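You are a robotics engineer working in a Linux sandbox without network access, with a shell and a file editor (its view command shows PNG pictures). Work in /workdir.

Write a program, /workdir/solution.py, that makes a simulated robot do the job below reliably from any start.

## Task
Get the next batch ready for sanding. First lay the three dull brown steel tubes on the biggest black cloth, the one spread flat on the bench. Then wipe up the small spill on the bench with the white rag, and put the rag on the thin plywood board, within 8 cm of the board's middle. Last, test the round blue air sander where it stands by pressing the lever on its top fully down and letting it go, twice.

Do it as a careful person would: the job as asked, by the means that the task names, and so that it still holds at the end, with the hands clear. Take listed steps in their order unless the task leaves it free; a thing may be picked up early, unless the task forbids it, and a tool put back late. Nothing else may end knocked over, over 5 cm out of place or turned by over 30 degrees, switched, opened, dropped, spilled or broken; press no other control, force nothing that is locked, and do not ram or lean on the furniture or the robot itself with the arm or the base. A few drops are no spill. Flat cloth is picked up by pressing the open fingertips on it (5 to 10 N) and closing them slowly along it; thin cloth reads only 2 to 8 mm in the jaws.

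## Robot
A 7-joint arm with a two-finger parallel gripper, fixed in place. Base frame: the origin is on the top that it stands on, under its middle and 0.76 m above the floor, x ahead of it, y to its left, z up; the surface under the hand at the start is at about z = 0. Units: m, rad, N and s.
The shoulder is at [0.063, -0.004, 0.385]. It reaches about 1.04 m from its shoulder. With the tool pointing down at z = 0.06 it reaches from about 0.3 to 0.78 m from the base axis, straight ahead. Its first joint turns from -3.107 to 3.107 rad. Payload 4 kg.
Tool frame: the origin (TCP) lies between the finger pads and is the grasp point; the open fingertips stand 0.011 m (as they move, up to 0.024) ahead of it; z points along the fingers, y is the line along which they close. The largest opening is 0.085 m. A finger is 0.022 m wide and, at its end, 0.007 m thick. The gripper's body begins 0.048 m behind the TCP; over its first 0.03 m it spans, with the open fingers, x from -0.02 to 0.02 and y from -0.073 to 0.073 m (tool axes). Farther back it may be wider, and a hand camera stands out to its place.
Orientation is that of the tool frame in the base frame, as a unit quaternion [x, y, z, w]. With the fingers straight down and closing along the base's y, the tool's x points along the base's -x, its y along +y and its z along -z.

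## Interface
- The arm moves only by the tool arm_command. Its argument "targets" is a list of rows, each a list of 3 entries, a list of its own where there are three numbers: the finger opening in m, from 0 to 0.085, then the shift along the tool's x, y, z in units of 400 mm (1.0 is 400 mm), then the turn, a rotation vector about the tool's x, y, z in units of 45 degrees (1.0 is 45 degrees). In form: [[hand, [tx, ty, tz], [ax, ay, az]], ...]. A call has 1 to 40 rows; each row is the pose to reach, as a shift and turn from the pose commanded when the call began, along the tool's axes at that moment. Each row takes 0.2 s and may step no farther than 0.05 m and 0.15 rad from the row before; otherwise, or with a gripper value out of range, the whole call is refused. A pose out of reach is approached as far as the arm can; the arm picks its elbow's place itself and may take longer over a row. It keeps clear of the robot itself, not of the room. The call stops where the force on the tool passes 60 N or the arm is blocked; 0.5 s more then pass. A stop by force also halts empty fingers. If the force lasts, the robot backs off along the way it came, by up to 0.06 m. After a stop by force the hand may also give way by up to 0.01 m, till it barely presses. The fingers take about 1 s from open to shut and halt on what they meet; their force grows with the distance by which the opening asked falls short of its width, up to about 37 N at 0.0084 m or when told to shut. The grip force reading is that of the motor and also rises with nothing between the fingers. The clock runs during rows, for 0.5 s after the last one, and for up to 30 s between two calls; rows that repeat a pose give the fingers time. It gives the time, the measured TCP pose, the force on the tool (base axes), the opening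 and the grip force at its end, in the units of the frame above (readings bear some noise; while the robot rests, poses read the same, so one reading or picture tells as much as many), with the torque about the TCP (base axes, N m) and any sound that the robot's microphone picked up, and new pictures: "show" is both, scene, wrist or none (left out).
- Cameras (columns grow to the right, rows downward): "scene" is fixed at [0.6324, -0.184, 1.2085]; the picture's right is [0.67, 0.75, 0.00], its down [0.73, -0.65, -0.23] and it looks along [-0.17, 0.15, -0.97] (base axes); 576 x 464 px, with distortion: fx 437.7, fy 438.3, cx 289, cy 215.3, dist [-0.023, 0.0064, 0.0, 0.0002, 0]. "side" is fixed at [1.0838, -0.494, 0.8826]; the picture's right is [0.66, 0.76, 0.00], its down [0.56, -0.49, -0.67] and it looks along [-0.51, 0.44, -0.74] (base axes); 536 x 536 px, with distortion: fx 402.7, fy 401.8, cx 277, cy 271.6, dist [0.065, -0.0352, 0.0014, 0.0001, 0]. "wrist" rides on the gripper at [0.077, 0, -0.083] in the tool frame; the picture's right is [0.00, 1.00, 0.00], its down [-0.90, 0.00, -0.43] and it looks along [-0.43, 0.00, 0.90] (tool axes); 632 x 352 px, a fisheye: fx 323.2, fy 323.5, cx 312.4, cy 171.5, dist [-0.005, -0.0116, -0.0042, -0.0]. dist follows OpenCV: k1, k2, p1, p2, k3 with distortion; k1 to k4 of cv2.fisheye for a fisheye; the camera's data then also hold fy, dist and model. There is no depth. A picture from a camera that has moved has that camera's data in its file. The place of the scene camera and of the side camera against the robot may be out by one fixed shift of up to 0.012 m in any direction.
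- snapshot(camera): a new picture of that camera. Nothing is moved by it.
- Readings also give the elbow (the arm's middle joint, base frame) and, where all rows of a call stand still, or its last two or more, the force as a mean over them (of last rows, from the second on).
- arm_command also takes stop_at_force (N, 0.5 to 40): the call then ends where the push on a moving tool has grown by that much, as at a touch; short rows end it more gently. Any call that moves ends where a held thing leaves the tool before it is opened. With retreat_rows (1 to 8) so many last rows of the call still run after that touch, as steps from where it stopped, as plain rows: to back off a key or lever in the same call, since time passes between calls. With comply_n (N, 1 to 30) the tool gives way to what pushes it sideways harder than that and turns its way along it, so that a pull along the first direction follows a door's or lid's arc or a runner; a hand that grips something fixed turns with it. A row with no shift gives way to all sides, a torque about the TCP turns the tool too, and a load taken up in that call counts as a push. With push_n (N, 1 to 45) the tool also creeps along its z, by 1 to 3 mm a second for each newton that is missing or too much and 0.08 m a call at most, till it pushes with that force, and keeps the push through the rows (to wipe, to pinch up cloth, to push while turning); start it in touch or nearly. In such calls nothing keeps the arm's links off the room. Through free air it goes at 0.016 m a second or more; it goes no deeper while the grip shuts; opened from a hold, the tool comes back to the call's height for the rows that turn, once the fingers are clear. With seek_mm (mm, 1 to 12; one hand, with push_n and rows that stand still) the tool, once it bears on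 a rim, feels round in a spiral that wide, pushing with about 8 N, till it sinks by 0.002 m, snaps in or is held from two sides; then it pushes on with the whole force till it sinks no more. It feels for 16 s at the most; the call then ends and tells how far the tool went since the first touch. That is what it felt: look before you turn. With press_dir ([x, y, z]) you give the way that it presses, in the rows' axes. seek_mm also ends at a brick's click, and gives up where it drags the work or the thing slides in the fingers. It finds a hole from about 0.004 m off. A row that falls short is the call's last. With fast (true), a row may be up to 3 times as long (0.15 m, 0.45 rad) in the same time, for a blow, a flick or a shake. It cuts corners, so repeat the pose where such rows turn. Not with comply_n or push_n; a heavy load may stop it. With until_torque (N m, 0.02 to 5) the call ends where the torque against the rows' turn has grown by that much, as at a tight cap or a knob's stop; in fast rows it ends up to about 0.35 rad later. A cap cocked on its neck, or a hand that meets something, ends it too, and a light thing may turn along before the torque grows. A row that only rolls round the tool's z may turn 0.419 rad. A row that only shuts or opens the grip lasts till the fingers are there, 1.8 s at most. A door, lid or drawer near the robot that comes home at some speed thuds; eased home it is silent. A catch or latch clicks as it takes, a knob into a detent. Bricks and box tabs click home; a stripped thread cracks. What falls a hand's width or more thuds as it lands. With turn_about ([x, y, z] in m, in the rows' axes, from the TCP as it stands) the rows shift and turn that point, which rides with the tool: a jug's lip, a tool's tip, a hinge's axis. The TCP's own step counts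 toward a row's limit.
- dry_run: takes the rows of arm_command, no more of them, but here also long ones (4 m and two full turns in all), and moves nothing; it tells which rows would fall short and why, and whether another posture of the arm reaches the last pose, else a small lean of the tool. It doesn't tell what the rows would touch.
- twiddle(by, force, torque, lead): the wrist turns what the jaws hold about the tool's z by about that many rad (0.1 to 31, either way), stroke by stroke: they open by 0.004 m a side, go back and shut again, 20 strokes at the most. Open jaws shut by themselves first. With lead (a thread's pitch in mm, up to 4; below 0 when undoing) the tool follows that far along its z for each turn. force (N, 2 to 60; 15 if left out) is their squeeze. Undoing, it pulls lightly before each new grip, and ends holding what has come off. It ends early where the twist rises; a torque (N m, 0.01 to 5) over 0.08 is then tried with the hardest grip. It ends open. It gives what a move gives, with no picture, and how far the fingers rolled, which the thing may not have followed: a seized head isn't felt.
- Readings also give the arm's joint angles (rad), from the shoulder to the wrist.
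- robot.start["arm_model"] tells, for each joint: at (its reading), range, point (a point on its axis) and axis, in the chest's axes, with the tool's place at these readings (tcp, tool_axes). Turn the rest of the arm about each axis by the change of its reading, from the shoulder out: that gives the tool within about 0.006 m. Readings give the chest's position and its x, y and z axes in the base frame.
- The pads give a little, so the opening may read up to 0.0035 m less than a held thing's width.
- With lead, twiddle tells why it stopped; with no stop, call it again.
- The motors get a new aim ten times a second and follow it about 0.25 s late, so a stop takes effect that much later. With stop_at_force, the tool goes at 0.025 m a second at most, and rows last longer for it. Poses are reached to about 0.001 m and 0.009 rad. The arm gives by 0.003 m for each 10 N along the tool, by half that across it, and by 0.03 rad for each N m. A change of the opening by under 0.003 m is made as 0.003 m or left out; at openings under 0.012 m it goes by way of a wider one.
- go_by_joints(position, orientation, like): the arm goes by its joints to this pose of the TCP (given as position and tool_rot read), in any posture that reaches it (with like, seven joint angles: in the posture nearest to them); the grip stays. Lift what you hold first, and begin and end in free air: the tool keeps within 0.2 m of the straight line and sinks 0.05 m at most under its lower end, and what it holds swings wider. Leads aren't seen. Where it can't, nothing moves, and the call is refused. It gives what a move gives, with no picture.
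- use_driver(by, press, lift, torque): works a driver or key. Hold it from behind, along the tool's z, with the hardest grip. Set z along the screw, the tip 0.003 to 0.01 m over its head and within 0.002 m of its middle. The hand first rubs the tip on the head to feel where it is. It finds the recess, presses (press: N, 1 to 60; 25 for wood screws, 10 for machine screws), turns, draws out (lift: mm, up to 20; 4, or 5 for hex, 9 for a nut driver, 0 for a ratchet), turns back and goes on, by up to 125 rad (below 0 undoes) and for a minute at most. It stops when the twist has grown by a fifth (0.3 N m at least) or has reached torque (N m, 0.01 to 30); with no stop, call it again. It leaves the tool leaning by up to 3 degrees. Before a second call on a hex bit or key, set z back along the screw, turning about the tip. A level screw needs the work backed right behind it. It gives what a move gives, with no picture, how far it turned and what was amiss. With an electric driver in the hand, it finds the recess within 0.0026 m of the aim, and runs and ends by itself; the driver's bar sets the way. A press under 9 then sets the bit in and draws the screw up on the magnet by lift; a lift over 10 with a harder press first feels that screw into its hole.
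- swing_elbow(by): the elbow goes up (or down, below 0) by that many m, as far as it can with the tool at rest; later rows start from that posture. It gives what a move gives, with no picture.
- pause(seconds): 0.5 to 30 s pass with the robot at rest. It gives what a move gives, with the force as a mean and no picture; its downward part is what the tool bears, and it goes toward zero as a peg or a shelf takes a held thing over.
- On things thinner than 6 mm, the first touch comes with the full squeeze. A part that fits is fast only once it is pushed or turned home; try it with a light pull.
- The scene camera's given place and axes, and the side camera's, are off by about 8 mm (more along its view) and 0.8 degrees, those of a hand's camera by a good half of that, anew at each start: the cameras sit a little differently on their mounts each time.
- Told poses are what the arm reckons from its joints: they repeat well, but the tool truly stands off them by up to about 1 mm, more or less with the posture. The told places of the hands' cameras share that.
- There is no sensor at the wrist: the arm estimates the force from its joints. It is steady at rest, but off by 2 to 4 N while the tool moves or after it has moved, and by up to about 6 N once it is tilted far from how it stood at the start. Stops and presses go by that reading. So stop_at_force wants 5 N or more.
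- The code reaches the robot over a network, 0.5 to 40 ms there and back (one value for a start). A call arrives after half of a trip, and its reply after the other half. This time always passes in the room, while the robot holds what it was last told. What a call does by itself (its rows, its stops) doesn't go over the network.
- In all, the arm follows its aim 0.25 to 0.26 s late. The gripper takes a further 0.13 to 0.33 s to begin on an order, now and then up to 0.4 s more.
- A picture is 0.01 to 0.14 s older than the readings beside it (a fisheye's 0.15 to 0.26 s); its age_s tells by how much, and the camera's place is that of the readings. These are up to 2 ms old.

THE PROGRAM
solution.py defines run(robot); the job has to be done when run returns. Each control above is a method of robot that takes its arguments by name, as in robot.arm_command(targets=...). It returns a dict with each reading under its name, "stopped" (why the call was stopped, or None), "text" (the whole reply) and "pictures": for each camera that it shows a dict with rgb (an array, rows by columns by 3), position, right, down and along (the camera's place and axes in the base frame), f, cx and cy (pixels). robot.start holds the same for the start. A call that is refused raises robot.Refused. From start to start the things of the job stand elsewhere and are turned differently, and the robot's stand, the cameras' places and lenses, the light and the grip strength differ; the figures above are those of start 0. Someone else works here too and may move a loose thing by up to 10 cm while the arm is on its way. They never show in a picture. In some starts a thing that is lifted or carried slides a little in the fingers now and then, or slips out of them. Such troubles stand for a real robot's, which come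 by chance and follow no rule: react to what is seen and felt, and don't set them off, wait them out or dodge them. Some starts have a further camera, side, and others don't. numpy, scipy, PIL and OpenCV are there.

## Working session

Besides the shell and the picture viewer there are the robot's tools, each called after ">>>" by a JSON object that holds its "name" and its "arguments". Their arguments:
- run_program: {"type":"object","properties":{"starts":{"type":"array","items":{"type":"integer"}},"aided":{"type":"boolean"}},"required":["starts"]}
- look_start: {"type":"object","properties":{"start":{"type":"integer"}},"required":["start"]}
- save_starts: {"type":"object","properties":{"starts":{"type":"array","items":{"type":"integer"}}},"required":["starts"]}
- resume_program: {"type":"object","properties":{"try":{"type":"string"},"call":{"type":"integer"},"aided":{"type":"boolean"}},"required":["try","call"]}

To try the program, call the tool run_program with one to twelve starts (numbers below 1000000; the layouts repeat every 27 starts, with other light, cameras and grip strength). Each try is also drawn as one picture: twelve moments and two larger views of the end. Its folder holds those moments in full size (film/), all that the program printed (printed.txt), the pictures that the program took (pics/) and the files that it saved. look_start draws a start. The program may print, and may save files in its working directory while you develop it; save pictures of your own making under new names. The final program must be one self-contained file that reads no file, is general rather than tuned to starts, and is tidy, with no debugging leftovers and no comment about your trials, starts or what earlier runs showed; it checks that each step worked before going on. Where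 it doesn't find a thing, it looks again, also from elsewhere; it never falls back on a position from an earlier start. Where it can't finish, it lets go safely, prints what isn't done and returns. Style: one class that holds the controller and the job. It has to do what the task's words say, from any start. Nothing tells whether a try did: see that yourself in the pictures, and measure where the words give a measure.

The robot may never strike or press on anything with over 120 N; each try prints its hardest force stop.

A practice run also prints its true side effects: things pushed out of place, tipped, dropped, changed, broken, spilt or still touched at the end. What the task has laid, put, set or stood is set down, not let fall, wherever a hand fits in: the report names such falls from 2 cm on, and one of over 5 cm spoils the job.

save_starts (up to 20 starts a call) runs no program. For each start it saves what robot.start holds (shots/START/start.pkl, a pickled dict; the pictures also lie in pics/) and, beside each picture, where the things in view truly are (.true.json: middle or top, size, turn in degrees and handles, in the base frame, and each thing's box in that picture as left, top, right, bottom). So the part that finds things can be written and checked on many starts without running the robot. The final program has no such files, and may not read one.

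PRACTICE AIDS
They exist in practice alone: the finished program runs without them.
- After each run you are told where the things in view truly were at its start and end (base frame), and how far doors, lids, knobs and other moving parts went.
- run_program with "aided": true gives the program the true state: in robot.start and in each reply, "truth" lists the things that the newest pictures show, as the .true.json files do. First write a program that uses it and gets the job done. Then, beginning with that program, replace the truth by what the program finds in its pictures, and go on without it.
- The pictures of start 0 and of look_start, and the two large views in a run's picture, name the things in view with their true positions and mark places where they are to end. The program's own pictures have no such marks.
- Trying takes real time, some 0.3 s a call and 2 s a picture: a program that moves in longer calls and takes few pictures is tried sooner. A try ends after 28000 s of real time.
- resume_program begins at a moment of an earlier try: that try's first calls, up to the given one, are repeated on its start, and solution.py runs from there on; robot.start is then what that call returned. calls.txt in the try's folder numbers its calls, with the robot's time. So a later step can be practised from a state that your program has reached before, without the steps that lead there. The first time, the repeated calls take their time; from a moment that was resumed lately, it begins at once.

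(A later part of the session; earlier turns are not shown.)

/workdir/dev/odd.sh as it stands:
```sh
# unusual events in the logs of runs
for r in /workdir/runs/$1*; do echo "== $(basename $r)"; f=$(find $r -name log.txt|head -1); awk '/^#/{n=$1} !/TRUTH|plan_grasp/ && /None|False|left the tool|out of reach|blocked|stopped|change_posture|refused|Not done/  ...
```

>>> {"name": "run_program", "arguments": {"starts": [452263,634676,938157,51586,824192,440955,92035,277823,200604,658148,830274,436588]}}

```text
start 452263: the program ran to its end; ended at 239 s after 144 calls; force stops 0; side effects: none; picture: runs/016_start452263/film.png
truly, at the start (base frame, m): dull steel tube middle [1.003, 0.132, 0.006], turned 156.0 degrees; black work cloth middle [0.454, 0.318, 0.001], its own corners [[0.101, 0.54, 0.001], [0.155, 0.115, 0.001], [0.783, 0.19, 0.001], [0.775, 0.548, 0.001]], 100% lying open; dull steel tube middle [0.58, -0.02, 0.006], turned 0.0 degrees; dull steel tube middle [0.691, -0.099, 0.006], turned 179.0 degrees; white rag middle [0.328, 0.115, 0.011], its own corners [[0.171, 0.116, 0.002], [0.25, 0.057, 0.001], [0.502, 0.034, 0.001], [0.385, 0.219, 0.001]], 90% lying open; plywood offcut middle [0.628, -0.216, 0.005], turned -96.0 degrees; sander lever middle [0.23, -0.271, 0.107], turned to -11.0 degrees (shut -11.0, open 1.0); sanded steel tube middle [0.283, 0.479, 0.007], turned -13.0 degrees; sanded steel tube middle [0.279, 0.487, 0.018], turned -13.0 degrees; sanded steel tube middle [0.29, 0.498, 0.018], turned -13.0 degrees; sanded steel tube middle [0.29, 0.491, 0.007], turned -13.0 degrees; sanded steel tube middle [0.298, 0.503, 0.007], turned -13.0 degrees
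truly, at the end (base frame, m): dull steel tube middle [0.562, 0.38, 0.007], turned 170.0 degrees; black work cloth middle [0.454, 0.318, 0.001], its own corners [[0.101, 0.54, 0.001], [0.155, 0.114, 0.001], [0.783, 0.19, 0.001], [0.775, 0.548, 0.001]], 100% lying open; dull steel tube middle [0.54, 0.331, 0.007], turned -10.0 degrees; dull steel tube middle [0.502, 0.296, 0.007], turned 170.0 degrees; white rag middle [0.63, -0.229, 0.023], its own corners [[0.611, -0.175, 0.011], [0.61, -0.266, 0.012], [0.635, -0.349, 0.0], [0.689, -0.161, 0.008]], 49% lying open; plywood offcut middle [0.628, -0.216, 0.005], turned -96.0 degrees; sander lever middle [0.231, -0.273, 0.107], turned to -11.0 degrees (shut -11.0, open 1.0); air sander middle [0.231, -0.286, 0.058], turned -90.0 degrees; sander pad middle [0.231, -0.262, 0.008], turned to 0.3 degrees (shut 0.0, open 360.0); used P240 sanding disc middle [0.231, -0.262, 0.0], turned -90.0 degrees; sanding block middle [0.4, -0.251, 0.015], turned -15.0 degrees; blow gun trigger middle [0.32, -0.466, 0.011], turned to -0.0 degrees (shut 0.0, open 15.0); blow gun middle [0.35, -0.446, 0.011], turned -90.0 degrees; black air hose middle [0.478, -0.534, 0.011]
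truly, parts that move: sander lever turns from -11 (shut) to 1 (open) degrees: -11 at the start, -11 to 1 on the way, -11 at the end; red air valve turns from 90 (shut) to 0 (open) degrees: 0 at the start, 0 to 0 on the way, 0 at the end; pressure knob turns from 0 (shut) to 270 (open) degrees: 210 at the start, 210 to 210 on the way, 210 at the end; sander pad turns from 0 (shut) to 360 (open) degrees: -0 at the start, -0.2 to 3.8 on the way, 0.3 at the end; blow gun trigger turns from 0 (shut) to 15 (open) degrees: -0 at the start, -0 to -0 on the way, -0 at the end
The job is done.

start 634676: the program ran to its end; ended at 220 s after 132 calls; force stops 0; side effects: none; picture: runs/016_start634676/film.png
truly, at the start (base frame, m): dull steel tube middle [0.837, 0.09, 0.006], turned 114.0 degrees; black work cloth middle [0.404, 0.318, 0.001], its own corners [[0.051, 0.54, 0.001], [0.105, 0.115, 0.001], [0.733, 0.19, 0.001], [0.725, 0.548, 0.001]], 100% lying open; dull steel tube middle [0.53, -0.02, 0.006], turned 0.0 degrees; dull steel tube middle [0.72, -0.078, 0.006], turned -90.0 degrees; white rag middle [0.278, 0.115, 0.011], its own corners [[0.121, 0.116, 0.002], [0.2, 0.057, 0.001], [0.452, 0.034, 0.001], [0.335, 0.219, 0.001]], 90% lying open; plywood offcut middle [0.528, -0.228, 0.005], turned 180.0 degrees; sander lever middle [0.18, -0.271, 0.107], turned to -11.0 degrees (shut -11.0, open 1.0); pressure knob middle [0.536, -0.623, 0.218], turned to 210.0 degrees (shut 0.0, open 270.0); red air valve middle [0.506, -0.67, 0.309], turned to 0.0 degrees (shut 90.0, open 0.0); blow gun middle [0.3, -0.446, 0.011], turned -90.0 degrees; blow gun trigger middle [0.27, -0.466, 0.011], turned to -0.0 degrees (shut 0.0, open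 15.0); black air hose middle [0.428, -0.534, 0.011]; sanding block middle [0.35, -0.24, 0.015], turned -10.0 degrees; air sander middle [0.18, -0.284, 0.058], turned -90.0 degrees; sander pad middle [0.18, -0.26, 0.008], turned to -0.0 degrees (shut 0.0, open 360.0); used P240 sanding disc middle [0.18, -0.26, 0.0], turned -90.0 degrees
truly, at the end (base frame, m): dull steel tube middle [0.493, 0.379, 0.007], turned 170.0 degrees; black work cloth middle [0.404, 0.318, 0.001], its own corners [[0.051, 0.54, 0.001], [0.106, 0.114, 0.001], [0.733, 0.19, 0.001], [0.725, 0.548, 0.001]], 100% lying open; dull steel tube middle [0.491, 0.331, 0.007], turned -10.0 degrees; dull steel tube middle [0.452, 0.295, 0.007], turned 170.0 degrees; white rag middle [0.539, -0.238, 0.022], its own corners [[0.583, -0.16, 0.018], [0.517, -0.231, 0.01], [0.434, -0.354, 0.015], [0.613, -0.24, 0.014]], 48% lying open; plywood offcut middle [0.528, -0.228, 0.005], turned 180.0 degrees; sander lever middle [0.181, -0.273, 0.107], turned to -11.0 degrees (shut -11.0, open 1.0); air sander middle [0.18, -0.286, 0.058], turned -91.0 degrees; sander pad middle [0.181, -0.262, 0.008], turned to 1.5 degrees (shut 0.0, open 360.0); used P240 sanding disc middle [0.181, -0.262, 0.0], turned -90.0 degrees; blow gun trigger middle [0.27, -0.466, 0.011], turned to -0.0 degrees (shut 0.0, open 15.0); sanding block middle [0.351, -0.251, 0.015], turned -9.0 degrees; blow gun middle [0.3, -0.446, 0.011], turned -90.0 degrees; black air hose middle [0.428, -0.534, 0.011]; pressure knob middle [0.536, -0.623, 0.218], turned to 210.0 degrees (shut 0.0, open 270.0); red air valve middle [0.506, -0.67, 0.309], turned to 0.0 degrees (shut 90.0, open 0.0)
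truly, parts that move: sander lever turns from -11 (shut) to 1 (open) degrees: -11 at the start, -11 to 1 on the way, -11 at the end; pressure knob turns from 0 (shut) to 270 (open) degrees: 210 at the start, 210 to 210 on the way, 210 at the end; red air valve turns from 90 (shut) to 0 (open) degrees: 0 at the start, 0 to 0 on the way, 0 at the end; blow gun trigger turns from 0 (shut) to 15 (open) degrees: -0 at the start, -0 to -0 on the way, -0 at the end; sander pad turns from 0 (shut) to 360 (open) degrees: -0 at the start, -0 to 6.4 on the way, 1.5 at the end
The job is done.

start 938157: the program ran to its end; ended at 221 s after 132 calls; force stops 0; side effects: none; picture: runs/016_start938157/film.png
truly, at the start (base frame, m): dull steel tube middle [0.865, 0.157, 0.006], turned -136.0 degrees; black work cloth middle [0.404, 0.318, 0.001], its own corners [[0.051, 0.54, 0.001], [0.105, 0.115, 0.001], [0.733, 0.19, 0.001], [0.725, 0.548, 0.001]], 100% lying open; dull steel tube middle [0.53, -0.02, 0.006], turned 0.0 degrees; dull steel tube middle [0.672, -0.098, 0.006], turned -178.0 degrees; white rag middle [0.278, 0.115, 0.011], its own corners [[0.121, 0.116, 0.002], [0.2, 0.057, 0.001], [0.452, 0.034, 0.001], [0.335, 0.219, 0.001]], 90% lying open; plywood offcut middle [0.55, -0.25, 0.005], turned 0.0 degrees; sander lever middle [0.18, -0.271, 0.107], turned to -11.0 degrees (shut -11.0, open 1.0); pressure knob middle [0.536, -0.623, 0.218], turned to 210.0 degrees (shut 0.0, open 270.0); sanding block middle [0.35, -0.24, 0.015], turned -10.0 degrees; red air valve middle [0.506, -0.67, 0.309], turned to 0.0 degrees (shut 90.0, open 0.0); blow gun middle [0.3, -0.446, 0.011], turned -90.0 degrees; air sander middle [0.18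, -0.284, 0.058], turned -90.0 degrees; blow gun trigger middle [0.27, -0.466, 0.011], turned to -0.0 degrees (shut 0.0, open 15.0); black air hose middle [0.428, -0.534, 0.011]; sander pad middle [0.18, -0.26, 0.008], turned to -0.0 degrees (shut 0.0, open 360.0); used P240 sanding disc middle [0.18, -0.26, 0.0], turned -90.0 degrees
truly, at the end (base frame, m): dull steel tube middle [0.466, 0.379, 0.007], turned 170.0 degrees; black work cloth middle [0.404, 0.318, 0.001], its own corners [[0.051, 0.54, 0.001], [0.105, 0.114, 0.001], [0.733, 0.19, 0.001], [0.725, 0.548, 0.001]], 100% lying open; dull steel tube middle [0.481, 0.331, 0.007], turned -10.0 degrees; dull steel tube middle [0.482, 0.284, 0.007], turned 170.0 degrees; white rag middle [0.559, -0.288, 0.021], its own corners [[0.608, -0.339, 0.012], [0.539, -0.269, 0.01], [0.427, -0.329, 0.006], [0.641, -0.331, 0.011]], 51% lying open; plywood offcut middle [0.55, -0.25, 0.005], turned 0.0 degrees; sander lever middle [0.181, -0.273, 0.107], turned to -11.0 degrees (shut -11.0, open 1.0); air sander middle [0.18, -0.286, 0.058], turned -91.0 degrees; sander pad middle [0.181, -0.262, 0.008], turned to 1.4 degrees (shut 0.0, open 360.0); used P240 sanding disc middle [0.181, -0.262, 0.0], turned -90.0 degrees; blow gun trigger middle [0.27, -0.466, 0.011], turned to -0.0 degrees (shut 0.0, open 15.0); sanding block middle [0.35, -0.24, 0.015], turned -10.0 degrees; blow gun middle [0.3, -0.446, 0.011], turned -90.0 degrees; black air hose middle [0.428, -0.534, 0.011]; pressure knob middle [0.536, -0.623, 0.218], turned to 210.0 degrees (shut 0.0, open 270.0); red air valve middle [0.506, -0.67, 0.309], turned to 0.0 degrees (shut 90.0, open 0.0)
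truly, parts that move: sander lever turns from -11 (shut) to 1 (open) degrees: -11 at the start, -11 to 1 on the way, -11 at the end; pressure knob turns from 0 (shut) to 270 (open) degrees: 210 at the start, 210 to 210 on the way, 210 at the end; red air valve turns from 90 (shut) to 0 (open) degrees: 0 at the start, 0 to 0 on the way, 0 at the end; blow gun trigger turns from 0 (shut) to 15 (open) degrees: -0 at the start, -0 to -0 on the way, -0 at the end; sander pad turns from 0 (shut) to 360 (open) degrees: -0 at the start, -0.1 to 3.5 on the way, 1.4 at the end
The job is done.

start 51586: the program ran to its end; ended at 234 s after 145 calls; force stops 0; side effects: none; picture: runs/016_start51586/film.png
truly, at the start (base frame, m): dull steel tube middle [0.891, 0.195, 0.007], turned 134.0 degrees; black work cloth middle [0.504, 0.317, 0.001], its own corners [[0.151, 0.54, 0.001], [0.205, 0.114, 0.001], [0.833, 0.19, 0.001], [0.825, 0.548, 0.001]], 100% lying open; dull steel tube middle [0.63, -0.02, 0.006], turned 0.0 degrees; dull steel tube middle [0.687, -0.07, 0.006], turned 0.0 degrees; white rag middle [0.378, 0.115, 0.011], its own corners [[0.221, 0.116, 0.002], [0.3, 0.057, 0.001], [0.552, 0.034, 0.001], [0.435, 0.219, 0.001]], 90% lying open; plywood offcut middle [0.701, -0.206, 0.005], turned 97.0 degrees; sander lever middle [0.28, -0.271, 0.107], turned to -11.0 degrees (shut -11.0, open 1.0); sanded steel tube middle [0.329, 0.487, 0.018], turned -13.0 degrees; sanded steel tube middle [0.34, 0.498, 0.018], turned -13.0 degrees; sanded steel tube middle [0.334, 0.479, 0.007], turned -13.0 degrees; sanded steel tube middle [0.34, 0.491, 0.007], turned -13.0 degrees; sanded steel tube middle [0.338, 0.512, 0.018], turned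 -13.0 degrees; sanded steel tube middle [0.345, 0.531, 0.028], turned -13.0 degrees; sanded steel tube middle [0.348, 0.503, 0.007], turned -13.0 degrees; sanded steel tube middle [0.34, 0.525, 0.017], turned -13.0 degrees; sanded steel tube middle [0.34, 0.538, 0.017], turned -13.0 degrees
truly, at the end (base frame, m): dull steel tube middle [0.554, 0.272, 0.007], turned 170.0 degrees; black work cloth middle [0.507, 0.317, 0.001], its own corners [[0.15, 0.533, 0.001], [0.226, 0.112, 0.001], [0.833, 0.189, 0.001], [0.825, 0.548, 0.001]], 100% lying open; dull steel tube middle [0.575, 0.344, 0.007], turned -10.0 degrees; dull steel tube middle [0.551, 0.308, 0.007], turned -10.0 degrees; white rag middle [0.726, -0.199, 0.024], its own corners [[0.694, -0.162, 0.013], [0.72, -0.248, 0.011], [0.701, -0.265, 0.009], [0.767, -0.116, 0.014]], 42% lying open; plywood offcut middle [0.701, -0.206, 0.005], turned 97.0 degrees; sander lever middle [0.281, -0.273, 0.107], turned to -11.0 degrees (shut -11.0, open 1.0); air sander middle [0.281, -0.286, 0.058], turned -90.0 degrees; sander pad middle [0.281, -0.262, 0.008], turned to 0.0 degrees (shut 0.0, open 360.0); used P240 sanding disc middle [0.281, -0.262, 0.0], turned -90.0 degrees; sanding block middle [0.45, -0.245, 0.015], turned -8.0 degrees; blow gun trigger middle [0.37, -0.466, 0.011], turned to -0.0 degrees (shut 0.0, open 15.0); blow gun middle [0.4, -0.446, 0.011], turned -90.0 degrees
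truly, parts that move: sander lever turns from -11 (shut) to 1 (open) degrees: -11 at the start, -11 to 1 on the way, -11 at the end; red air valve turns from 90 (shut) to 0 (open) degrees: 0 at the start, 0 to 0 on the way, 0 at the end; pressure knob turns from 0 (shut) to 270 (open) degrees: 210 at the start, 210 to 210 on the way, 210 at the end; sander pad turns from 0 (shut) to 360 (open) degrees: -0 at the start, -0.7 to 6 on the way, 0 at the end; blow gun trigger turns from 0 (shut) to 15 (open) degrees: -0 at the start, -0 to -0 on the way, -0 at the end
The job is done.

start 824192: the program ran to its end; ended at 217 s after 130 calls; force stops 0; side effects: none; picture: runs/016_start824192/film.png
truly, at the start (base frame, m): dull steel tube middle [0.877, 0.284, 0.007], turned -6.0 degrees; black work cloth middle [0.504, 0.367, 0.001], its own corners [[0.151, 0.59, 0.001], [0.205, 0.164, 0.001], [0.833, 0.24, 0.001], [0.825, 0.598, 0.001]], 100% lying open; dull steel tube middle [0.63, 0.03, 0.006], turned 0.0 degrees; dull steel tube middle [0.687, -0.02, 0.006], turned 0.0 degrees; white rag middle [0.378, 0.165, 0.011], its own corners [[0.221, 0.166, 0.002], [0.3, 0.107, 0.001], [0.552, 0.084, 0.001], [0.435, 0.269, 0.001]], 90% lying open; plywood offcut middle [0.802, -0.151, 0.005], turned -102.0 degrees; sander lever middle [0.28, -0.221, 0.107], turned to -11.0 degrees (shut -11.0, open 1.0); sanding block middle [0.45, -0.19, 0.015], turned -10.0 degrees; pressure knob middle [0.636, -0.573, 0.218], turned to 210.0 degrees (shut 0.0, open 270.0); air sander middle [0.28, -0.234, 0.058], turned -90.0 degrees; red air valve middle [0.606, -0.62, 0.309], turned to 0.0 degrees (shut 90.0, open 0.0); blow gun middle [0.4, -0.396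, 0.011], turned -90.0 degrees; blow gun trigger middle [0.37, -0.416, 0.011], turned to -0.0 degrees (shut 0.0, open 15.0); black air hose middle [0.528, -0.484, 0.011]; sander pad middle [0.28, -0.21, 0.008], turned to -0.0 degrees (shut 0.0, open 360.0); used P240 sanding disc middle [0.28, -0.21, 0.0], turned -90.0 degrees
truly, at the end (base frame, m): dull steel tube middle [0.575, 0.333, 0.007], turned 0.0 degrees; black work cloth middle [0.506, 0.368, 0.001], its own corners [[0.151, 0.586, 0.001], [0.219, 0.162, 0.001], [0.832, 0.24, 0.001], [0.825, 0.598, 0.001]], 100% lying open; dull steel tube middle [0.59, 0.38, 0.007], turned 0.0 degrees; dull steel tube middle [0.577, 0.427, 0.007], turned 0.0 degrees; white rag middle [0.793, -0.148, 0.025], its own corners [[0.78, -0.118, 0.009], [0.782, -0.192, 0.009], [0.79, -0.24, 0.011], [0.823, -0.075, 0.0]], 42% lying open; plywood offcut middle [0.802, -0.151, 0.005], turned -102.0 degrees; sander lever middle [0.281, -0.223, 0.107], turned to -11.0 degrees (shut -11.0, open 1.0); air sander middle [0.281, -0.235, 0.058], turned -89.0 degrees; sander pad middle [0.281, -0.212, 0.008], turned to -0.4 degrees (shut 0.0, open 360.0); used P240 sanding disc middle [0.281, -0.212, 0.0], turned -90.0 degrees; sanding block middle [0.45, -0.19, 0.015], turned -10.0 degrees; blow gun trigger middle [0.37, -0.416, 0.011], turned to -0.0 degrees (shut 0.0, open 15.0); blow gun middle [0.4, -0.396, 0.011], turned -90.0 degrees; black air hose middle [0.528, -0.484, 0.011]; pressure knob middle [0.636, -0.573, 0.218], turned to 210.0 degrees (shut 0.0, open 270.0); red air valve middle [0.606, -0.62, 0.309], turned to 0.0 degrees (shut 90.0, open 0.0)
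truly, parts that move: sander lever turns from -11 (shut) to 1 (open) degrees: -11 at the start, -11 to 1 on the way, -11 at the end; pressure knob turns from 0 (shut) to 270 (open) degrees: 210 at the start, 210 to 210 on the way, 210 at the end; red air valve turns from 90 (shut) to 0 (open) degrees: 0 at the start, 0 to 0 on the way, 0 at the end; blow gun trigger turns from 0 (shut) to 15 (open) degrees: -0 at the start, -0 to -0 on the way, -0 at the end; sander pad turns from 0 (shut) to 360 (open) degrees: -0 at the start, -1.1 to 5.9 on the way, -0.4 at the end
The job is done.

start 440955: the program ran to its end; ended at 237 s after 144 calls; force stops 0; side effects: none; picture: runs/016_start440955/film.png
truly, at the start (base frame, m): dull steel tube middle [0.868, 0.257, 0.007], turned 135.0 degrees; black work cloth middle [0.504, 0.368, 0.001], its own corners [[0.151, 0.59, 0.001], [0.205, 0.165, 0.001], [0.833, 0.24, 0.001], [0.825, 0.598, 0.001]], 100% lying open; dull steel tube middle [0.63, 0.03, 0.006], turned 0.0 degrees; dull steel tube middle [0.687, -0.02, 0.006], turned 0.0 degrees; white rag middle [0.378, 0.165, 0.011], its own corners [[0.221, 0.166, 0.002], [0.3, 0.107, 0.001], [0.552, 0.084, 0.001], [0.435, 0.269, 0.001]], 90% lying open; plywood offcut middle [0.817, -0.138, 0.005], turned 90.0 degrees; sander lever middle [0.28, -0.221, 0.107], turned to -11.0 degrees (shut -11.0, open 1.0)
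truly, at the end (base frame, m): dull steel tube middle [0.561, 0.439, 0.007], turned -180.0 degrees; black work cloth middle [0.504, 0.368, 0.001], its own corners [[0.151, 0.59, 0.001], [0.206, 0.164, 0.001], [0.833, 0.24, 0.001], [0.825, 0.598, 0.001]], 100% lying open; dull steel tube middle [0.562, 0.391, 0.007], turned 0.0 degrees; dull steel tube middle [0.562, 0.344, 0.007], turned 0.0 degrees; white rag middle [0.827, -0.122, 0.023], its own corners [[0.861, -0.097, 0.012], [0.805, -0.17, 0.01], [0.796, -0.21, 0.012], [0.887, -0.048, 0.009]], 43% lying open; plywood offcut middle [0.817, -0.138, 0.005], turned 90.0 degrees; sander lever middle [0.281, -0.223, 0.107], turned to -11.0 degrees (shut -11.0, open 1.0); air sander middle [0.281, -0.236, 0.058], turned -91.0 degrees; sander pad middle [0.281, -0.212, 0.008], turned to 1.0 degrees (shut 0.0, open 360.0); used P240 sanding disc middle [0.281, -0.212, 0.0], turned -90.0 degrees; sanding block middle [0.449, -0.197, 0.015], turned -8.0 degrees; blow gun trigger middle [0.37, -0.416, 0.011], turned to -0.0 degrees (shut 0.0, open 15.0); blow gun middle [0.4, -0.396, 0.011], turned -90.0 degrees; black air hose middle [0.528, -0.484, 0.011]; pressure knob middle [0.636, -0.573, 0.218], turned to 210.0 degrees (shut 0.0, open 270.0)
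truly, parts that move: sander lever turns from -11 (shut) to 1 (open) degrees: -11 at the start, -11 to 1 on the way, -11 at the end; red air valve turns from 90 (shut) to 0 (open) degrees: 0 at the start, 0 to 0 on the way, 0 at the end; pressure knob turns from 0 (shut) to 270 (open) degrees: 210 at the start, 210 to 210 on the way, 210 at the end; sander pad turns from 0 (shut) to 360 (open) degrees: -0 at the start, -0 to 6.6 on the way, 1 at the end; blow gun trigger turns from 0 (shut) to 15 (open) degrees: -0 at the start, -0 to -0 on the way, -0 at the end
The job is done.

start 92035: the program ran to its end; ended at 243 s after 144 calls; force stops 0; side effects: none; picture: runs/016_start92035/film.png
truly, at the start (base frame, m): dull steel tube middle [0.168, 0.254, 0.006], turned 15.0 degrees; black work cloth middle [0.267, -0.363, 0.001], its own corners [[0.36, -0.77, 0.001], [0.623, -0.431, 0.001], [0.125, -0.04, 0.001], [-0.123, -0.299, 0.001]], 100% lying open; dull steel tube middle [0.417, -0.035, 0.006], turned 135.0 degrees; dull steel tube middle [0.412, 0.04, 0.006], turned 135.0 degrees; white rag middle [0.5, -0.309, 0.011], its own corners [[0.61, -0.421, 0.002], [0.596, -0.323, 0.001], [0.435, -0.129, 0.001], [0.386, -0.342, 0.001]], 90% lying open; plywood offcut middle [0.566, 0.141, 0.005], turned 135.0 degrees; sander lever middle [0.842, -0.105, 0.107], turned to -11.0 degrees (shut -11.0, open 1.0)
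truly, at the end (base frame, m): dull steel tube middle [0.25, -0.306, 0.007], turned -40.0 degrees; black work cloth middle [0.267, -0.363, 0.001], its own corners [[0.36, -0.77, 0.001], [0.623, -0.431, 0.001], [0.125, -0.04, 0.001], [-0.122, -0.299, 0.001]], 100% lying open; dull steel tube middle [0.213, -0.33, 0.007], turned 140.0 degrees; dull steel tube middle [0.214, -0.391, 0.007], turned 140.0 degrees; white rag middle [0.51, 0.142, 0.021], its own corners [[0.385, 0.101, 0.026], [0.478, 0.07, 0.016], [0.6, 0.064, 0.011], [0.527, 0.245, 0.002]], 63% lying open; plywood offcut middle [0.566, 0.141, 0.005], turned 135.0 degrees; sander lever middle [0.847, -0.105, 0.107], turned to -11.0 degrees (shut -11.0, open 1.0); sanding block middle [0.702, -0.004, 0.015], turned 125.0 degrees; air sander middle [0.856, -0.096, 0.058], turned 45.0 degrees; sander pad middle [0.839, -0.113, 0.008], turned to 0.9 degrees (shut 0.0, open 360.0); used P240 sanding disc middle [0.839, -0.113, 0.0], turned 45.0 degrees; blow gun trigger middle [0.917, 0.096, 0.011], turned to -0.0 degrees (shut 0.0, open 15.0)
truly, parts that move: sander lever turns from -11 (shut) to 1 (open) degrees: -11 at the start, -11 to 1 on the way, -11 at the end; sander pad turns from 0 (shut) to 360 (open) degrees: -0 at the start, -3.2 to 0.9 on the way, 0.9 at the end; pressure knob turns from 0 (shut) to 270 (open) degrees: 210 at the start, 210 to 210 on the way, 210 at the end; red air valve turns from 90 (shut) to 0 (open) degrees: 0 at the start, 0 to 0 on the way, 0 at the end; blow gun trigger turns from 0 (shut) to 15 (open) degrees: -0 at the start, -0 to -0 on the way, -0 at the end
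The job is done.

start 277823: the program ran to its end; ended at 225 s after 136 calls; force stops 0; side effects: none; picture: runs/016_start277823/film.png
truly, at the start (base frame, m): dull steel tube middle [0.585, 0.651, 0.007], turned -97.0 degrees; black work cloth middle [0.273, 0.369, 0.001], its own corners [[-0.134, 0.276, 0.001], [0.205, 0.014, 0.001], [0.596, 0.511, 0.001], [0.337, 0.759, 0.001]], 100% lying open; dull steel tube middle [0.601, 0.219, 0.006], turned 45.0 degrees; dull steel tube middle [0.693, 0.238, 0.006], turned -139.0 degrees; white rag middle [0.327, 0.136, 0.011], its own corners [[0.216, 0.026, 0.002], [0.313, 0.04, 0.001], [0.508, 0.202, 0.001], [0.294, 0.25, 0.001]], 90% lying open; plywood offcut middle [0.778, 0.071, 0.005], turned 45.0 degrees; sander lever middle [0.531, -0.206, 0.107], turned to -11.0 degrees (shut -11.0, open 1.0); sanding block middle [0.629, -0.064, 0.015], turned 35.0 degrees
truly, at the end (base frame, m): dull steel tube middle [0.37, 0.431, 0.007], turned -130.0 degrees; black work cloth middle [0.273, 0.369, 0.001], its own corners [[-0.134, 0.276, 0.001], [0.207, 0.014, 0.001], [0.596, 0.511, 0.001], [0.337, 0.759, 0.001]], 100% lying open; dull steel tube middle [0.322, 0.442, 0.007], turned 50.0 degrees; dull steel tube middle [0.286, 0.466, 0.007], turned -130.0 degrees; white rag middle [0.797, 0.054, 0.019], its own corners [[0.871, -0.072, 0.016], [0.88, 0.026, 0.014], [0.832, 0.196, 0.001], [0.682, 0.061, 0.003]], 77% lying open; plywood offcut middle [0.778, 0.071, 0.005], turned 45.0 degrees; sander lever middle [0.534, -0.209, 0.107], turned to -11.0 degrees (shut -11.0, open 1.0); air sander middle [0.542, -0.218, 0.058], turned -47.0 degrees; sander pad middle [0.526, -0.2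, 0.008], turned to 2.9 degrees (shut 0.0, open 360.0); used P240 sanding disc middle [0.526, -0.2, 0.0], turned -45.0 degrees; sanding block middle [0.639, -0.071, 0.015], turned 33.0 degrees; blow gun trigger middle [0.733, -0.28, 0.011], turned to -0.0 degrees (shut 0.0, open 15.0); blow gun middle [0.739, -0.245, 0.011], turned -45.0 degrees
truly, parts that move: sander lever turns from -11 (shut) to 1 (open) degrees: -11 at the start, -11 to 1 on the way, -11 at the end; sander pad turns from 0 (shut) to 360 (open) degrees: -0 at the start, -0 to 3 on the way, 2.9 at the end; pressure knob turns from 0 (shut) to 270 (open) degrees: 210 at the start, 210 to 210 on the way, 210 at the end; red air valve turns from 90 (shut) to 0 (open) degrees: 0 at the start, 0 to 0 on the way, 0 at the end; blow gun trigger turns from 0 (shut) to 15 (open) degrees: -0 at the start, -0 to -0 on the way, -0 at the end
The job is done.

start 200604: the program ran to its end; ended at 214 s after 136 calls; force stops 0; side effects: none; picture: runs/016_start200604/film.png
truly, at the start (base frame, m): dull steel tube middle [0.161, 0.263, 0.006], turned -7.0 degrees; black work cloth middle [0.267, -0.363, 0.001], its own corners [[0.36, -0.77, 0.001], [0.623, -0.431, 0.001], [0.125, -0.04, 0.001], [-0.123, -0.299, 0.001]], 100% lying open; dull steel tube middle [0.417, -0.035, 0.006], turned 135.0 degrees; dull steel tube middle [0.427, 0.021, 0.006], turned -44.0 degrees; white rag middle [0.5, -0.309, 0.011], its own corners [[0.61, -0.421, 0.002], [0.596, -0.323, 0.001], [0.435, -0.129, 0.001], [0.386, -0.342, 0.001]], 90% lying open; plywood offcut middle [0.526, 0.102, 0.005], turned 45.0 degrees; sander lever middle [0.842, -0.105, 0.107], turned to -11.0 degrees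 (shut -11.0, open 1.0); tube stand middle [0.569, 0.371, 0.038], turned 45.0 degrees; sanding block middle [0.7, -0.007, 0.015], turned 125.0 degrees
truly, at the end (base frame, m): dull steel tube middle [0.169, -0.346, 0.007], turned -50.0 degrees; black work cloth middle [0.267, -0.363, 0.001], its own corners [[0.36, -0.77, 0.001], [0.623, -0.43, 0.001], [0.125, -0.04, 0.001], [-0.122, -0.299, 0.001]], 100% lying open; dull steel tube middle [0.238, -0.296, 0.007], turned 130.0 degrees; dull steel tube middle [0.215, -0.331, 0.007], turned -50.0 degrees; white rag middle [0.534, 0.094, 0.02], its own corners [[0.555, 0.019, 0.016], [0.591, 0.1, 0.02], [0.601, 0.205, 0.002], [0.434, 0.097, 0.001]], 57% lying open; plywood offcut middle [0.526, 0.102, 0.005], turned 45.0 degrees; sander lever middle [0.848, -0.105, 0.107], turned to -11.0 degrees (shut -11.0, open 1.0); sanding block middle [0.702, -0.005, 0.015], turned 126.0 degrees; air sander middle [0.857, -0.096, 0.058], turned 45.0 degrees; sander pad middle [0.84, -0.113, 0.008], turned to 0.9 degrees (shut 0.0, open 360.0); used P240 sanding disc middle [0.84, -0.113, 0.0], turned 45.0 degrees; blow gun trigger middle [0.917, 0.096, 0.011], turned to -0.0 degrees (shut 0.0, open 15.0)
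truly, parts that move: sander lever turns from -11 (shut) to 1 (open) degrees: -11 at the start, -11 to 1 on the way, -11 at the end; sander pad turns from 0 (shut) to 360 (open) degrees: -0 at the start, -2.6 to 0.9 on the way, 0.9 at the end; pressure knob turns from 0 (shut) to 270 (open) degrees: 210 at the start, 210 to 210 on the way, 210 at the end; blow gun trigger turns from 0 (shut) to 15 (open) degrees: -0 at the start, -0 to -0 on the way, -0 at the end
The job is done.

start 658148: the program ran to its end; ended at 261 s after 159 calls; force stops 0; side effects: none; picture: runs/016_start658148/film.png
truly, at the start (base frame, m): dull steel tube middle [0.906, 0.261, 0.006], turned 93.0 degrees; black work cloth middle [0.404, 0.318, 0.001], its own corners [[0.051, 0.54, 0.001], [0.105, 0.115, 0.001], [0.733, 0.19, 0.001], [0.725, 0.548, 0.001]], 100% lying open; dull steel tube middle [0.53, -0.02, 0.006], turned 0.0 degrees; dull steel tube middle [0.587, -0.07, 0.006], turned 0.0 degrees; white rag middle [0.278, 0.115, 0.011], its own corners [[0.121, 0.116, 0.002], [0.2, 0.057, 0.001], [0.452, 0.034, 0.001], [0.335, 0.219, 0.001]], 90% lying open; plywood offcut middle [0.556, -0.213, 0.005], turned -1.0 degrees; sander lever middle [0.18, -0.271, 0.107], turned to -11.0 degrees (shut -11.0, open 1.0); sanding block middle [0.35, -0.24, 0.015], turned -10.0 degrees
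truly, at the end (base frame, m): dull steel tube middle [0.478, 0.38, 0.007], turned -10.0 degrees; black work cloth middle [0.404, 0.318, 0.001], its own corners [[0.051, 0.54, 0.001], [0.106, 0.114, 0.001], [0.732, 0.19, 0.001], [0.725, 0.548, 0.001]], 100% lying open; dull steel tube middle [0.445, 0.296, 0.007], turned -10.0 degrees; dull steel tube middle [0.479, 0.332, 0.007], turned -10.0 degrees; white rag middle [0.588, -0.21, 0.018], its own corners [[0.689, -0.102, 0.014], [0.592, -0.119, 0.016], [0.423, -0.261, 0.002], [0.629, -0.321, 0.009]], 81% lying open; plywood offcut middle [0.556, -0.213, 0.005], turned -1.0 degrees; sander lever middle [0.181, -0.274, 0.107], turned to -11.0 degrees (shut -11.0, open 1.0); air sander middle [0.181, -0.286, 0.058], turned -91.0 degrees; sander pad middle [0.181, -0.263, 0.008], turned to 1.4 degrees (shut 0.0, open 360.0); used P240 sanding disc middle [0.181, -0.263, 0.0], turned -90.0 degrees; blow gun trigger middle [0.27, -0.466, 0.011], turned to -0.0 degrees (shut 0.0, open 15.0); sanding block middle [0.35, -0.248, 0.015], turned -4.0 degrees; blow gun middle [0.3, -0.446, 0.011], turned -90.0 degrees; black air hose middle [0.428, -0.534, 0.011]; pressure knob middle [0.536, -0.623, 0.218], turned to 210.0 degrees (shut 0.0, open 270.0); red air valve middle [0.506, -0.67, 0.309], turned to 0.0 degrees (shut 90.0, open 0.0)
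truly, parts that move: sander lever turns from -11 (shut) to 1 (open) degrees: -11 at the start, -11 to 1 on the way, -11 at the end; red air valve turns from 90 (shut) to 0 (open) degrees: 0 at the start, 0 to 0 on the way, 0 at the end; pressure knob turns from 0 (shut) to 270 (open) degrees: 210 at the start, 210 to 210 on the way, 210 at the end; sander pad turns from 0 (shut) to 360 (open) degrees: -0 at the start, -0.5 to 2.4 on the way, 1.4 at the end; blow gun trigger turns from 0 (shut) to 15 (open) degrees: -0 at the start, -0 to -0 on the way, -0 at the end
The job is done.

start 830274: the program ran to its end; ended at 222 s after 130 calls; force stops 0; side effects: none; picture: runs/016_start830274/film.png
truly, at the start (base frame, m): dull steel tube middle [0.91, 0.097, 0.006], turned 142.0 degrees; black work cloth middle [0.404, 0.318, 0.001], its own corners [[0.051, 0.54, 0.001], [0.105, 0.115, 0.001], [0.733, 0.19, 0.001], [0.725, 0.548, 0.001]], 100% lying open; dull steel tube middle [0.53, -0.02, 0.006], turned 0.0 degrees; dull steel tube middle [0.587, -0.07, 0.006], turned 0.0 degrees; white rag middle [0.278, 0.115, 0.011], its own corners [[0.121, 0.116, 0.002], [0.2, 0.057, 0.001], [0.452, 0.034, 0.001], [0.335, 0.219, 0.001]], 90% lying open; plywood offcut middle [0.55, -0.25, 0.005], turned 0.0 degrees; sander lever middle [0.18, -0.271, 0.107], turned to -11.0 degrees (shut -11.0, open 1.0)
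truly, at the end (base frame, m): dull steel tube middle [0.475, 0.404, 0.007], turned -180.0 degrees; black work cloth middle [0.408, 0.315, 0.001], its own corners [[0.05, 0.526, 0.001], [0.125, 0.107, 0.001], [0.733, 0.19, 0.001], [0.725, 0.548, 0.001]], 100% lying open; dull steel tube middle [0.48, 0.344, 0.007], turned 0.0 degrees; dull steel tube middle [0.501, 0.296, 0.007], turned 0.0 degrees; white rag middle [0.576, -0.227, 0.02], its own corners [[0.636, -0.093, 0.019], [0.55, -0.142, 0.014], [0.444, -0.283, 0.005], [0.645, -0.32, 0.007]], 75% lying open; plywood offcut middle [0.55, -0.25, 0.005], turned 0.0 degrees; sander lever middle [0.181, -0.274, 0.107], turned to -11.0 degrees (shut -11.0, open 1.0); air sander middle [0.181, -0.286, 0.058], turned -90.0 degrees; sander pad middle [0.181, -0.262, 0.008], turned to 0.2 degrees (shut 0.0, open 360.0); used P240 sanding disc middle [0.181, -0.262, 0.0], turned -90.0 degrees; blow gun trigger middle [0.27, -0.466, 0.011], turned to -0.0 degrees (shut 0.0, open 15.0); sanding block middle [0.351, -0.249, 0.015], turned -11.0 degrees; blow gun middle [0.3, -0.446, 0.011], turned -90.0 degrees; black air hose middle [0.428, -0.534, 0.011]; red air valve middle [0.506, -0.67, 0.309], turned to 0.0 degrees (shut 90.0, open 0.0); pressure knob middle [0.536, -0.623, 0.218], turned to 210.0 degrees (shut 0.0, open 270.0)
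truly, parts that move: sander lever turns from -11 (shut) to 1 (open) degrees: -11 at the start, -11 to 1 on the way, -11 at the end; red air valve turns from 90 (shut) to 0 (open) degrees: 0 at the start, 0 to 0 on the way, 0 at the end; pressure knob turns from 0 (shut) to 270 (open) degrees: 210 at the start, 210 to 210 on the way, 210 at the end; sander pad turns from 0 (shut) to 360 (open) degrees: -0 at the start, -0.7 to 3.2 on the way, 0.2 at the end; blow gun trigger turns from 0 (shut) to 15 (open) degrees: -0 at the start, -0 to -0 on the way, -0 at the end
The job is done.

start 436588: the program ran to its end; ended at 240 s after 156 calls; force stops 0; side effects: none; picture: runs/016_start436588/film.png
truly, at the start (base frame, m): dull steel tube middle [0.898, 0.155, 0.006], turned -15.0 degrees; black work cloth middle [0.404, 0.318, 0.001], its own corners [[0.051, 0.54, 0.001], [0.105, 0.115, 0.001], [0.733, 0.19, 0.001], [0.725, 0.548, 0.001]], 100% lying open; dull steel tube middle [0.53, -0.02, 0.006], turned 0.0 degrees; dull steel tube middle [0.551, -0.107, 0.006], turned 0.0 degrees; white rag middle [0.278, 0.115, 0.011], its own corners [[0.121, 0.116, 0.002], [0.2, 0.057, 0.001], [0.452, 0.034, 0.001], [0.335, 0.219, 0.001]], 90% lying open; plywood offcut middle [0.55, -0.25, 0.005], turned 0.0 degrees; sander lever middle [0.18, -0.271, 0.107], turned to -11.0 degrees (shut -11.0, open 1.0); sanded steel tube middle [0.24, 0.498, 0.018], turned -13.0 degrees; sanded steel tube middle [0.229, 0.487, 0.018], turned -13.0 degrees; sanded steel tube middle [0.234, 0.479, 0.007], turned -13.0 degrees; sanded steel tube middle [0.245, 0.531, 0.028], turned -13.0 degrees; sanded steel tube middle [0.24, 0.491, 0.007], turned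 -13.0 degrees; sanded steel tube middle [0.248, 0.503, 0.007], turned -13.0 degrees; sanded steel tube middle [0.238, 0.512, 0.018], turned -13.0 degrees; sanded steel tube middle [0.24, 0.525, 0.017], turned -13.0 degrees; sanded steel tube middle [0.24, 0.538, 0.017], turned -13.0 degrees
truly, at the end (base frame, m): dull steel tube middle [0.48, 0.38, 0.007], turned 0.0 degrees; black work cloth middle [0.404, 0.318, 0.001], its own corners [[0.051, 0.54, 0.001], [0.105, 0.114, 0.001], [0.733, 0.19, 0.001], [0.725, 0.548, 0.001]], 100% lying open; dull steel tube middle [0.506, 0.283, 0.007], turned 0.0 degrees; dull steel tube middle [0.481, 0.332, 0.007], turned 0.0 degrees; white rag middle [0.552, -0.233, 0.026], its own corners [[0.504, -0.185, 0.011], [0.527, -0.234, 0.021], [0.52, -0.365, 0.011], [0.634, -0.199, 0.009]], 49% lying open; plywood offcut middle [0.55, -0.25, 0.005], turned 0.0 degrees; sander lever middle [0.181, -0.273, 0.107], turned to -11.0 degrees (shut -11.0, open 1.0); air sander middle [0.181, -0.286, 0.058], turned -91.0 degrees; sander pad middle [0.181, -0.262, 0.008], turned to 1.4 degrees (shut 0.0, open 360.0); used P240 sanding disc middle [0.181, -0.262, 0.0], turned -90.0 degrees; blow gun trigger middle [0.27, -0.466, 0.011], turned to -0.0 degrees (shut 0.0, open 15.0); blow gun middle [0.3, -0.446, 0.011], turned -90.0 degrees; sanding block middle [0.35, -0.24, 0.015], turned -10.0 degrees; black air hose middle [0.428, -0.534, 0.011]; pressure knob middle [0.536, -0.623, 0.218], turned to 210.0 degrees (shut 0.0, open 270.0)
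truly, parts that move: sander lever turns from -11 (shut) to 1 (open) degrees: -11 at the start, -11 to 1 on the way, -11 at the end; red air valve turns from 90 (shut) to 0 (open) degrees: 0 at the start, 0 to 0 on the way, 0 at the end; pressure knob turns from 0 (shut) to 270 (open) degrees: 210 at the start, 210 to 210 on the way, 210 at the end; sander pad turns from 0 (shut) to 360 (open) degrees: -0 at the start, -0 to 6.2 on the way, 1.4 at the end; blow gun trigger turns from 0 (shut) to 15 (open) degrees: -0 at the start, -0 to -0 on the way, -0 at the end
The job is done.
```

```bash
cd /workdir; bash dev/odd.sh 016 | tr '\n' ' ' | cut -c1-1500; echo; for r in runs/016_* runs/013_*; do echo $(basename $r) side=$(ls $r/v*side.pkl 2>/dev/null | wc -l) $(grep "plan_pinch\|pinch<pick_rag t=\|find_smears  arr" $r/log.txt | sed -e 's/.*plan_pinch//' -e 's/.* w=/w=/' -e 's/ q=.*//' -e 's/.*find_smears//' | tr -d '\n' | cut -c1-130); done; grep "find rag\|refit_board\|find board" runs/016_start92035/log.txt | tail -7 | cut -c1-110
```

```text
== 016_start200604 == 016_start277823 == 016_start436588 == 016_start440955 == 016_start452263 == 016_start51586 == 016_start634676 == 016_start658148 #1 #1 travel<survey t=2.4 p=[0.5269,-0.1318,0.3331] F=[1.1,-1.9,0.3] w=0.0851 ['out of reach,approached as far as the arm can: row 6 (row 6: joint 6,7 at its end (1 is at the shoulder); short by 0.027 #2 #2 change_posture<travel t=11.6 p=[0.3666,-0.3873,0.4755] F=[0.8,0.7,0.7] w=0.0851  == 016_start824192 == 016_start830274 == 016_start92035 #72    > still_there  False #78    > still_there  False == 016_start938157 

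016_start200604 side=9 [[0.52, -0.248], 0.5527]w=0.0019 [[0.536, -0.24], 0.5802]w=0.0019
016_start277823 side=9 [[0.384, 0.12], -0.9543]w=0.0046 [[0.392, 0.112], -0.9836]w=0.0027
016_start436588 side=11 [[0.336, 0.056], 1.5092]w=0.0019 [[0.352, 0.04], 1.4451]w=0.0044 [[0.544, -0.304], -1.3462]w=0.0063
016_start440955 side=10 [[0.408, 0.112], 1.3586]w=0.0023 [[0.408, 0.096], 1.3164]w=0.0023
016_start452263 side=10 [[0.36, 0.064], 1.5192]w=0.0019 [[0.36, 0.048], 1.4677]w=0.0024
016_start51586 side=10 [[0.392, 0.072], 1.5226]w=0.002 [[0.384, 0.056], 1.2183]w=0.0061 arr(9, 2) arr(9, 2)
016_start634676 side=9 [[0.336, 0.064], 1.5369]w=0.0024 [[0.352, 0.048], 1.4719]w=0.0061
016_start658148 side=11 [[0.328, 0.064], 1.5434]w=0.0023 [[0.344, 0.048], 1.4764]w=0.0027
016_start824192 side=9 [[0.4, 0.12], 1.3865]w=0.0056 [[0.4, 0.104], 1.344]w=0.0024
016_start830274 side=9 [[0.312, 0.072], 1.3255]w=0.0021 [[0.32, 0.056], 1.5211]w=0.0036
016_start92035 side=9 [[0.528, -0.248], 0.5599]w=0.0052 [[0.488, -0.184], 0.6412] [[0.496, -0.192], 0.6324] [[0.536, -0.232], 0.5937]w=0.0024
016_start938157 side=9 [[0.336, 0.056], 1.5092]w=0.0026 [[0.352, 0.04], 1.4451]w=0.0032
013_start49 side=9 [[0.528, -0.256], 0.5467]w=0.0021 [[0.544, -0.24], 0.5869]w=0.0032
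013_start56 side=11 [[0.52, -0.248], 0.5527]w=0.0033 [[0.528, -0.24], 0.5733]w=0.0024
013_start57 side=11 [[0.336, 0.056], 1.5092]w=0.0053 [[0.344, 0.04], 1.4489]w=0.0028
013_start58 side=9 [[0.336, 0.064], 1.5369]w=0.0048 [[0.352, 0.048], 1.4719]w=0.0028
013_start59 side=15 [[0.408, 0.104], 1.3376]w=0.0024 [[0.408, 0.088], 1.2949]w=0.0027 [[0.656, -0.16], -1.3095]w=0.0043 [[0.64, -0.272], -1.4857]
013_start60 side=10 [[0.336, 0.064], 1.5369]w=0.004 [[0.352, 0.048], 1.4719]w=0.0043
013_start61 side=9 [[0.336, 0.064], 1.5369]w=0.0022 [[0.352, 0.048], 1.2101]w=0.0033
013_start62 side=10 [[0.36, 0.064], 1.5192]w=0.002 [[0.36, 0.048], 1.4677]w=0.0024
013_start63 side=11 [[0.336, 0.064], 1.5369]w=0.0057 [[0.344, 0.048], 1.4764]w=0.0024
013_start64 side=9 [[0.36, 0.064], 1.5192]w=0.0032 [[0.36, 0.048], 1.4677]w=0.0056
013_start65 side=9 [[0.336, 0.064], 1.5369]w=0.0024 [[0.352, 0.048], 1.4719]w=0.0024
013_start66 side=9 [[0.52, -0.24], 0.5663]w=0.005 [[0.528, -0.224], 0.6008]w=0.0022
   > find rag {'centre': [0.5328, -0.2285], 'whole': 0.9376, 'area': 0.0412, 'score': 1.3078}
   > find rag {'centre': [0.4954, -0.1927], 'whole': 1.0, 'area': 0.0555, 'score': 1.621}
   > find rag {'centre': [0.5322, -0.2289], 'whole': 0.9642, 'area': 0.0413, 'score': 1.4589}
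   > refit_board  [0.5625, 0.1539]
   > refit_board  [0.5625, 0.1539]
   > find rag {'centre': [0.5134, 0.1496], 'whole': 1.0, 'area': 0.0294, 'score': 1.5588}
   > refit_board  [0.5625, 0.1539]
```

```bash
cd /workdir; cat > dev/ends.py <<'E'
import cv2,glob,sys,numpy as np
ims=[]
for r in sorted(glob.glob(f'/workdir/runs/{sys.argv[1]}_*')):
    im=cv2.imread(sorted(glob.glob(r+'/film/*.png'))[-1])[:,72:568].copy()
    cv2.putText(im,r.split('start')[-1],(5,15),0,0.5,(0,255,255),1); ims.append(im)
ims+=[ims[0]*0]*(-len(ims)%4)
cv2.imwrite('/workdir/view/a.jpg',np.vstack([np.hstack(ims[i:i+4]) for i in range(0,len(ims),4)]))
E
python3 dev/ends.py 016
```

```text
(no output)
```

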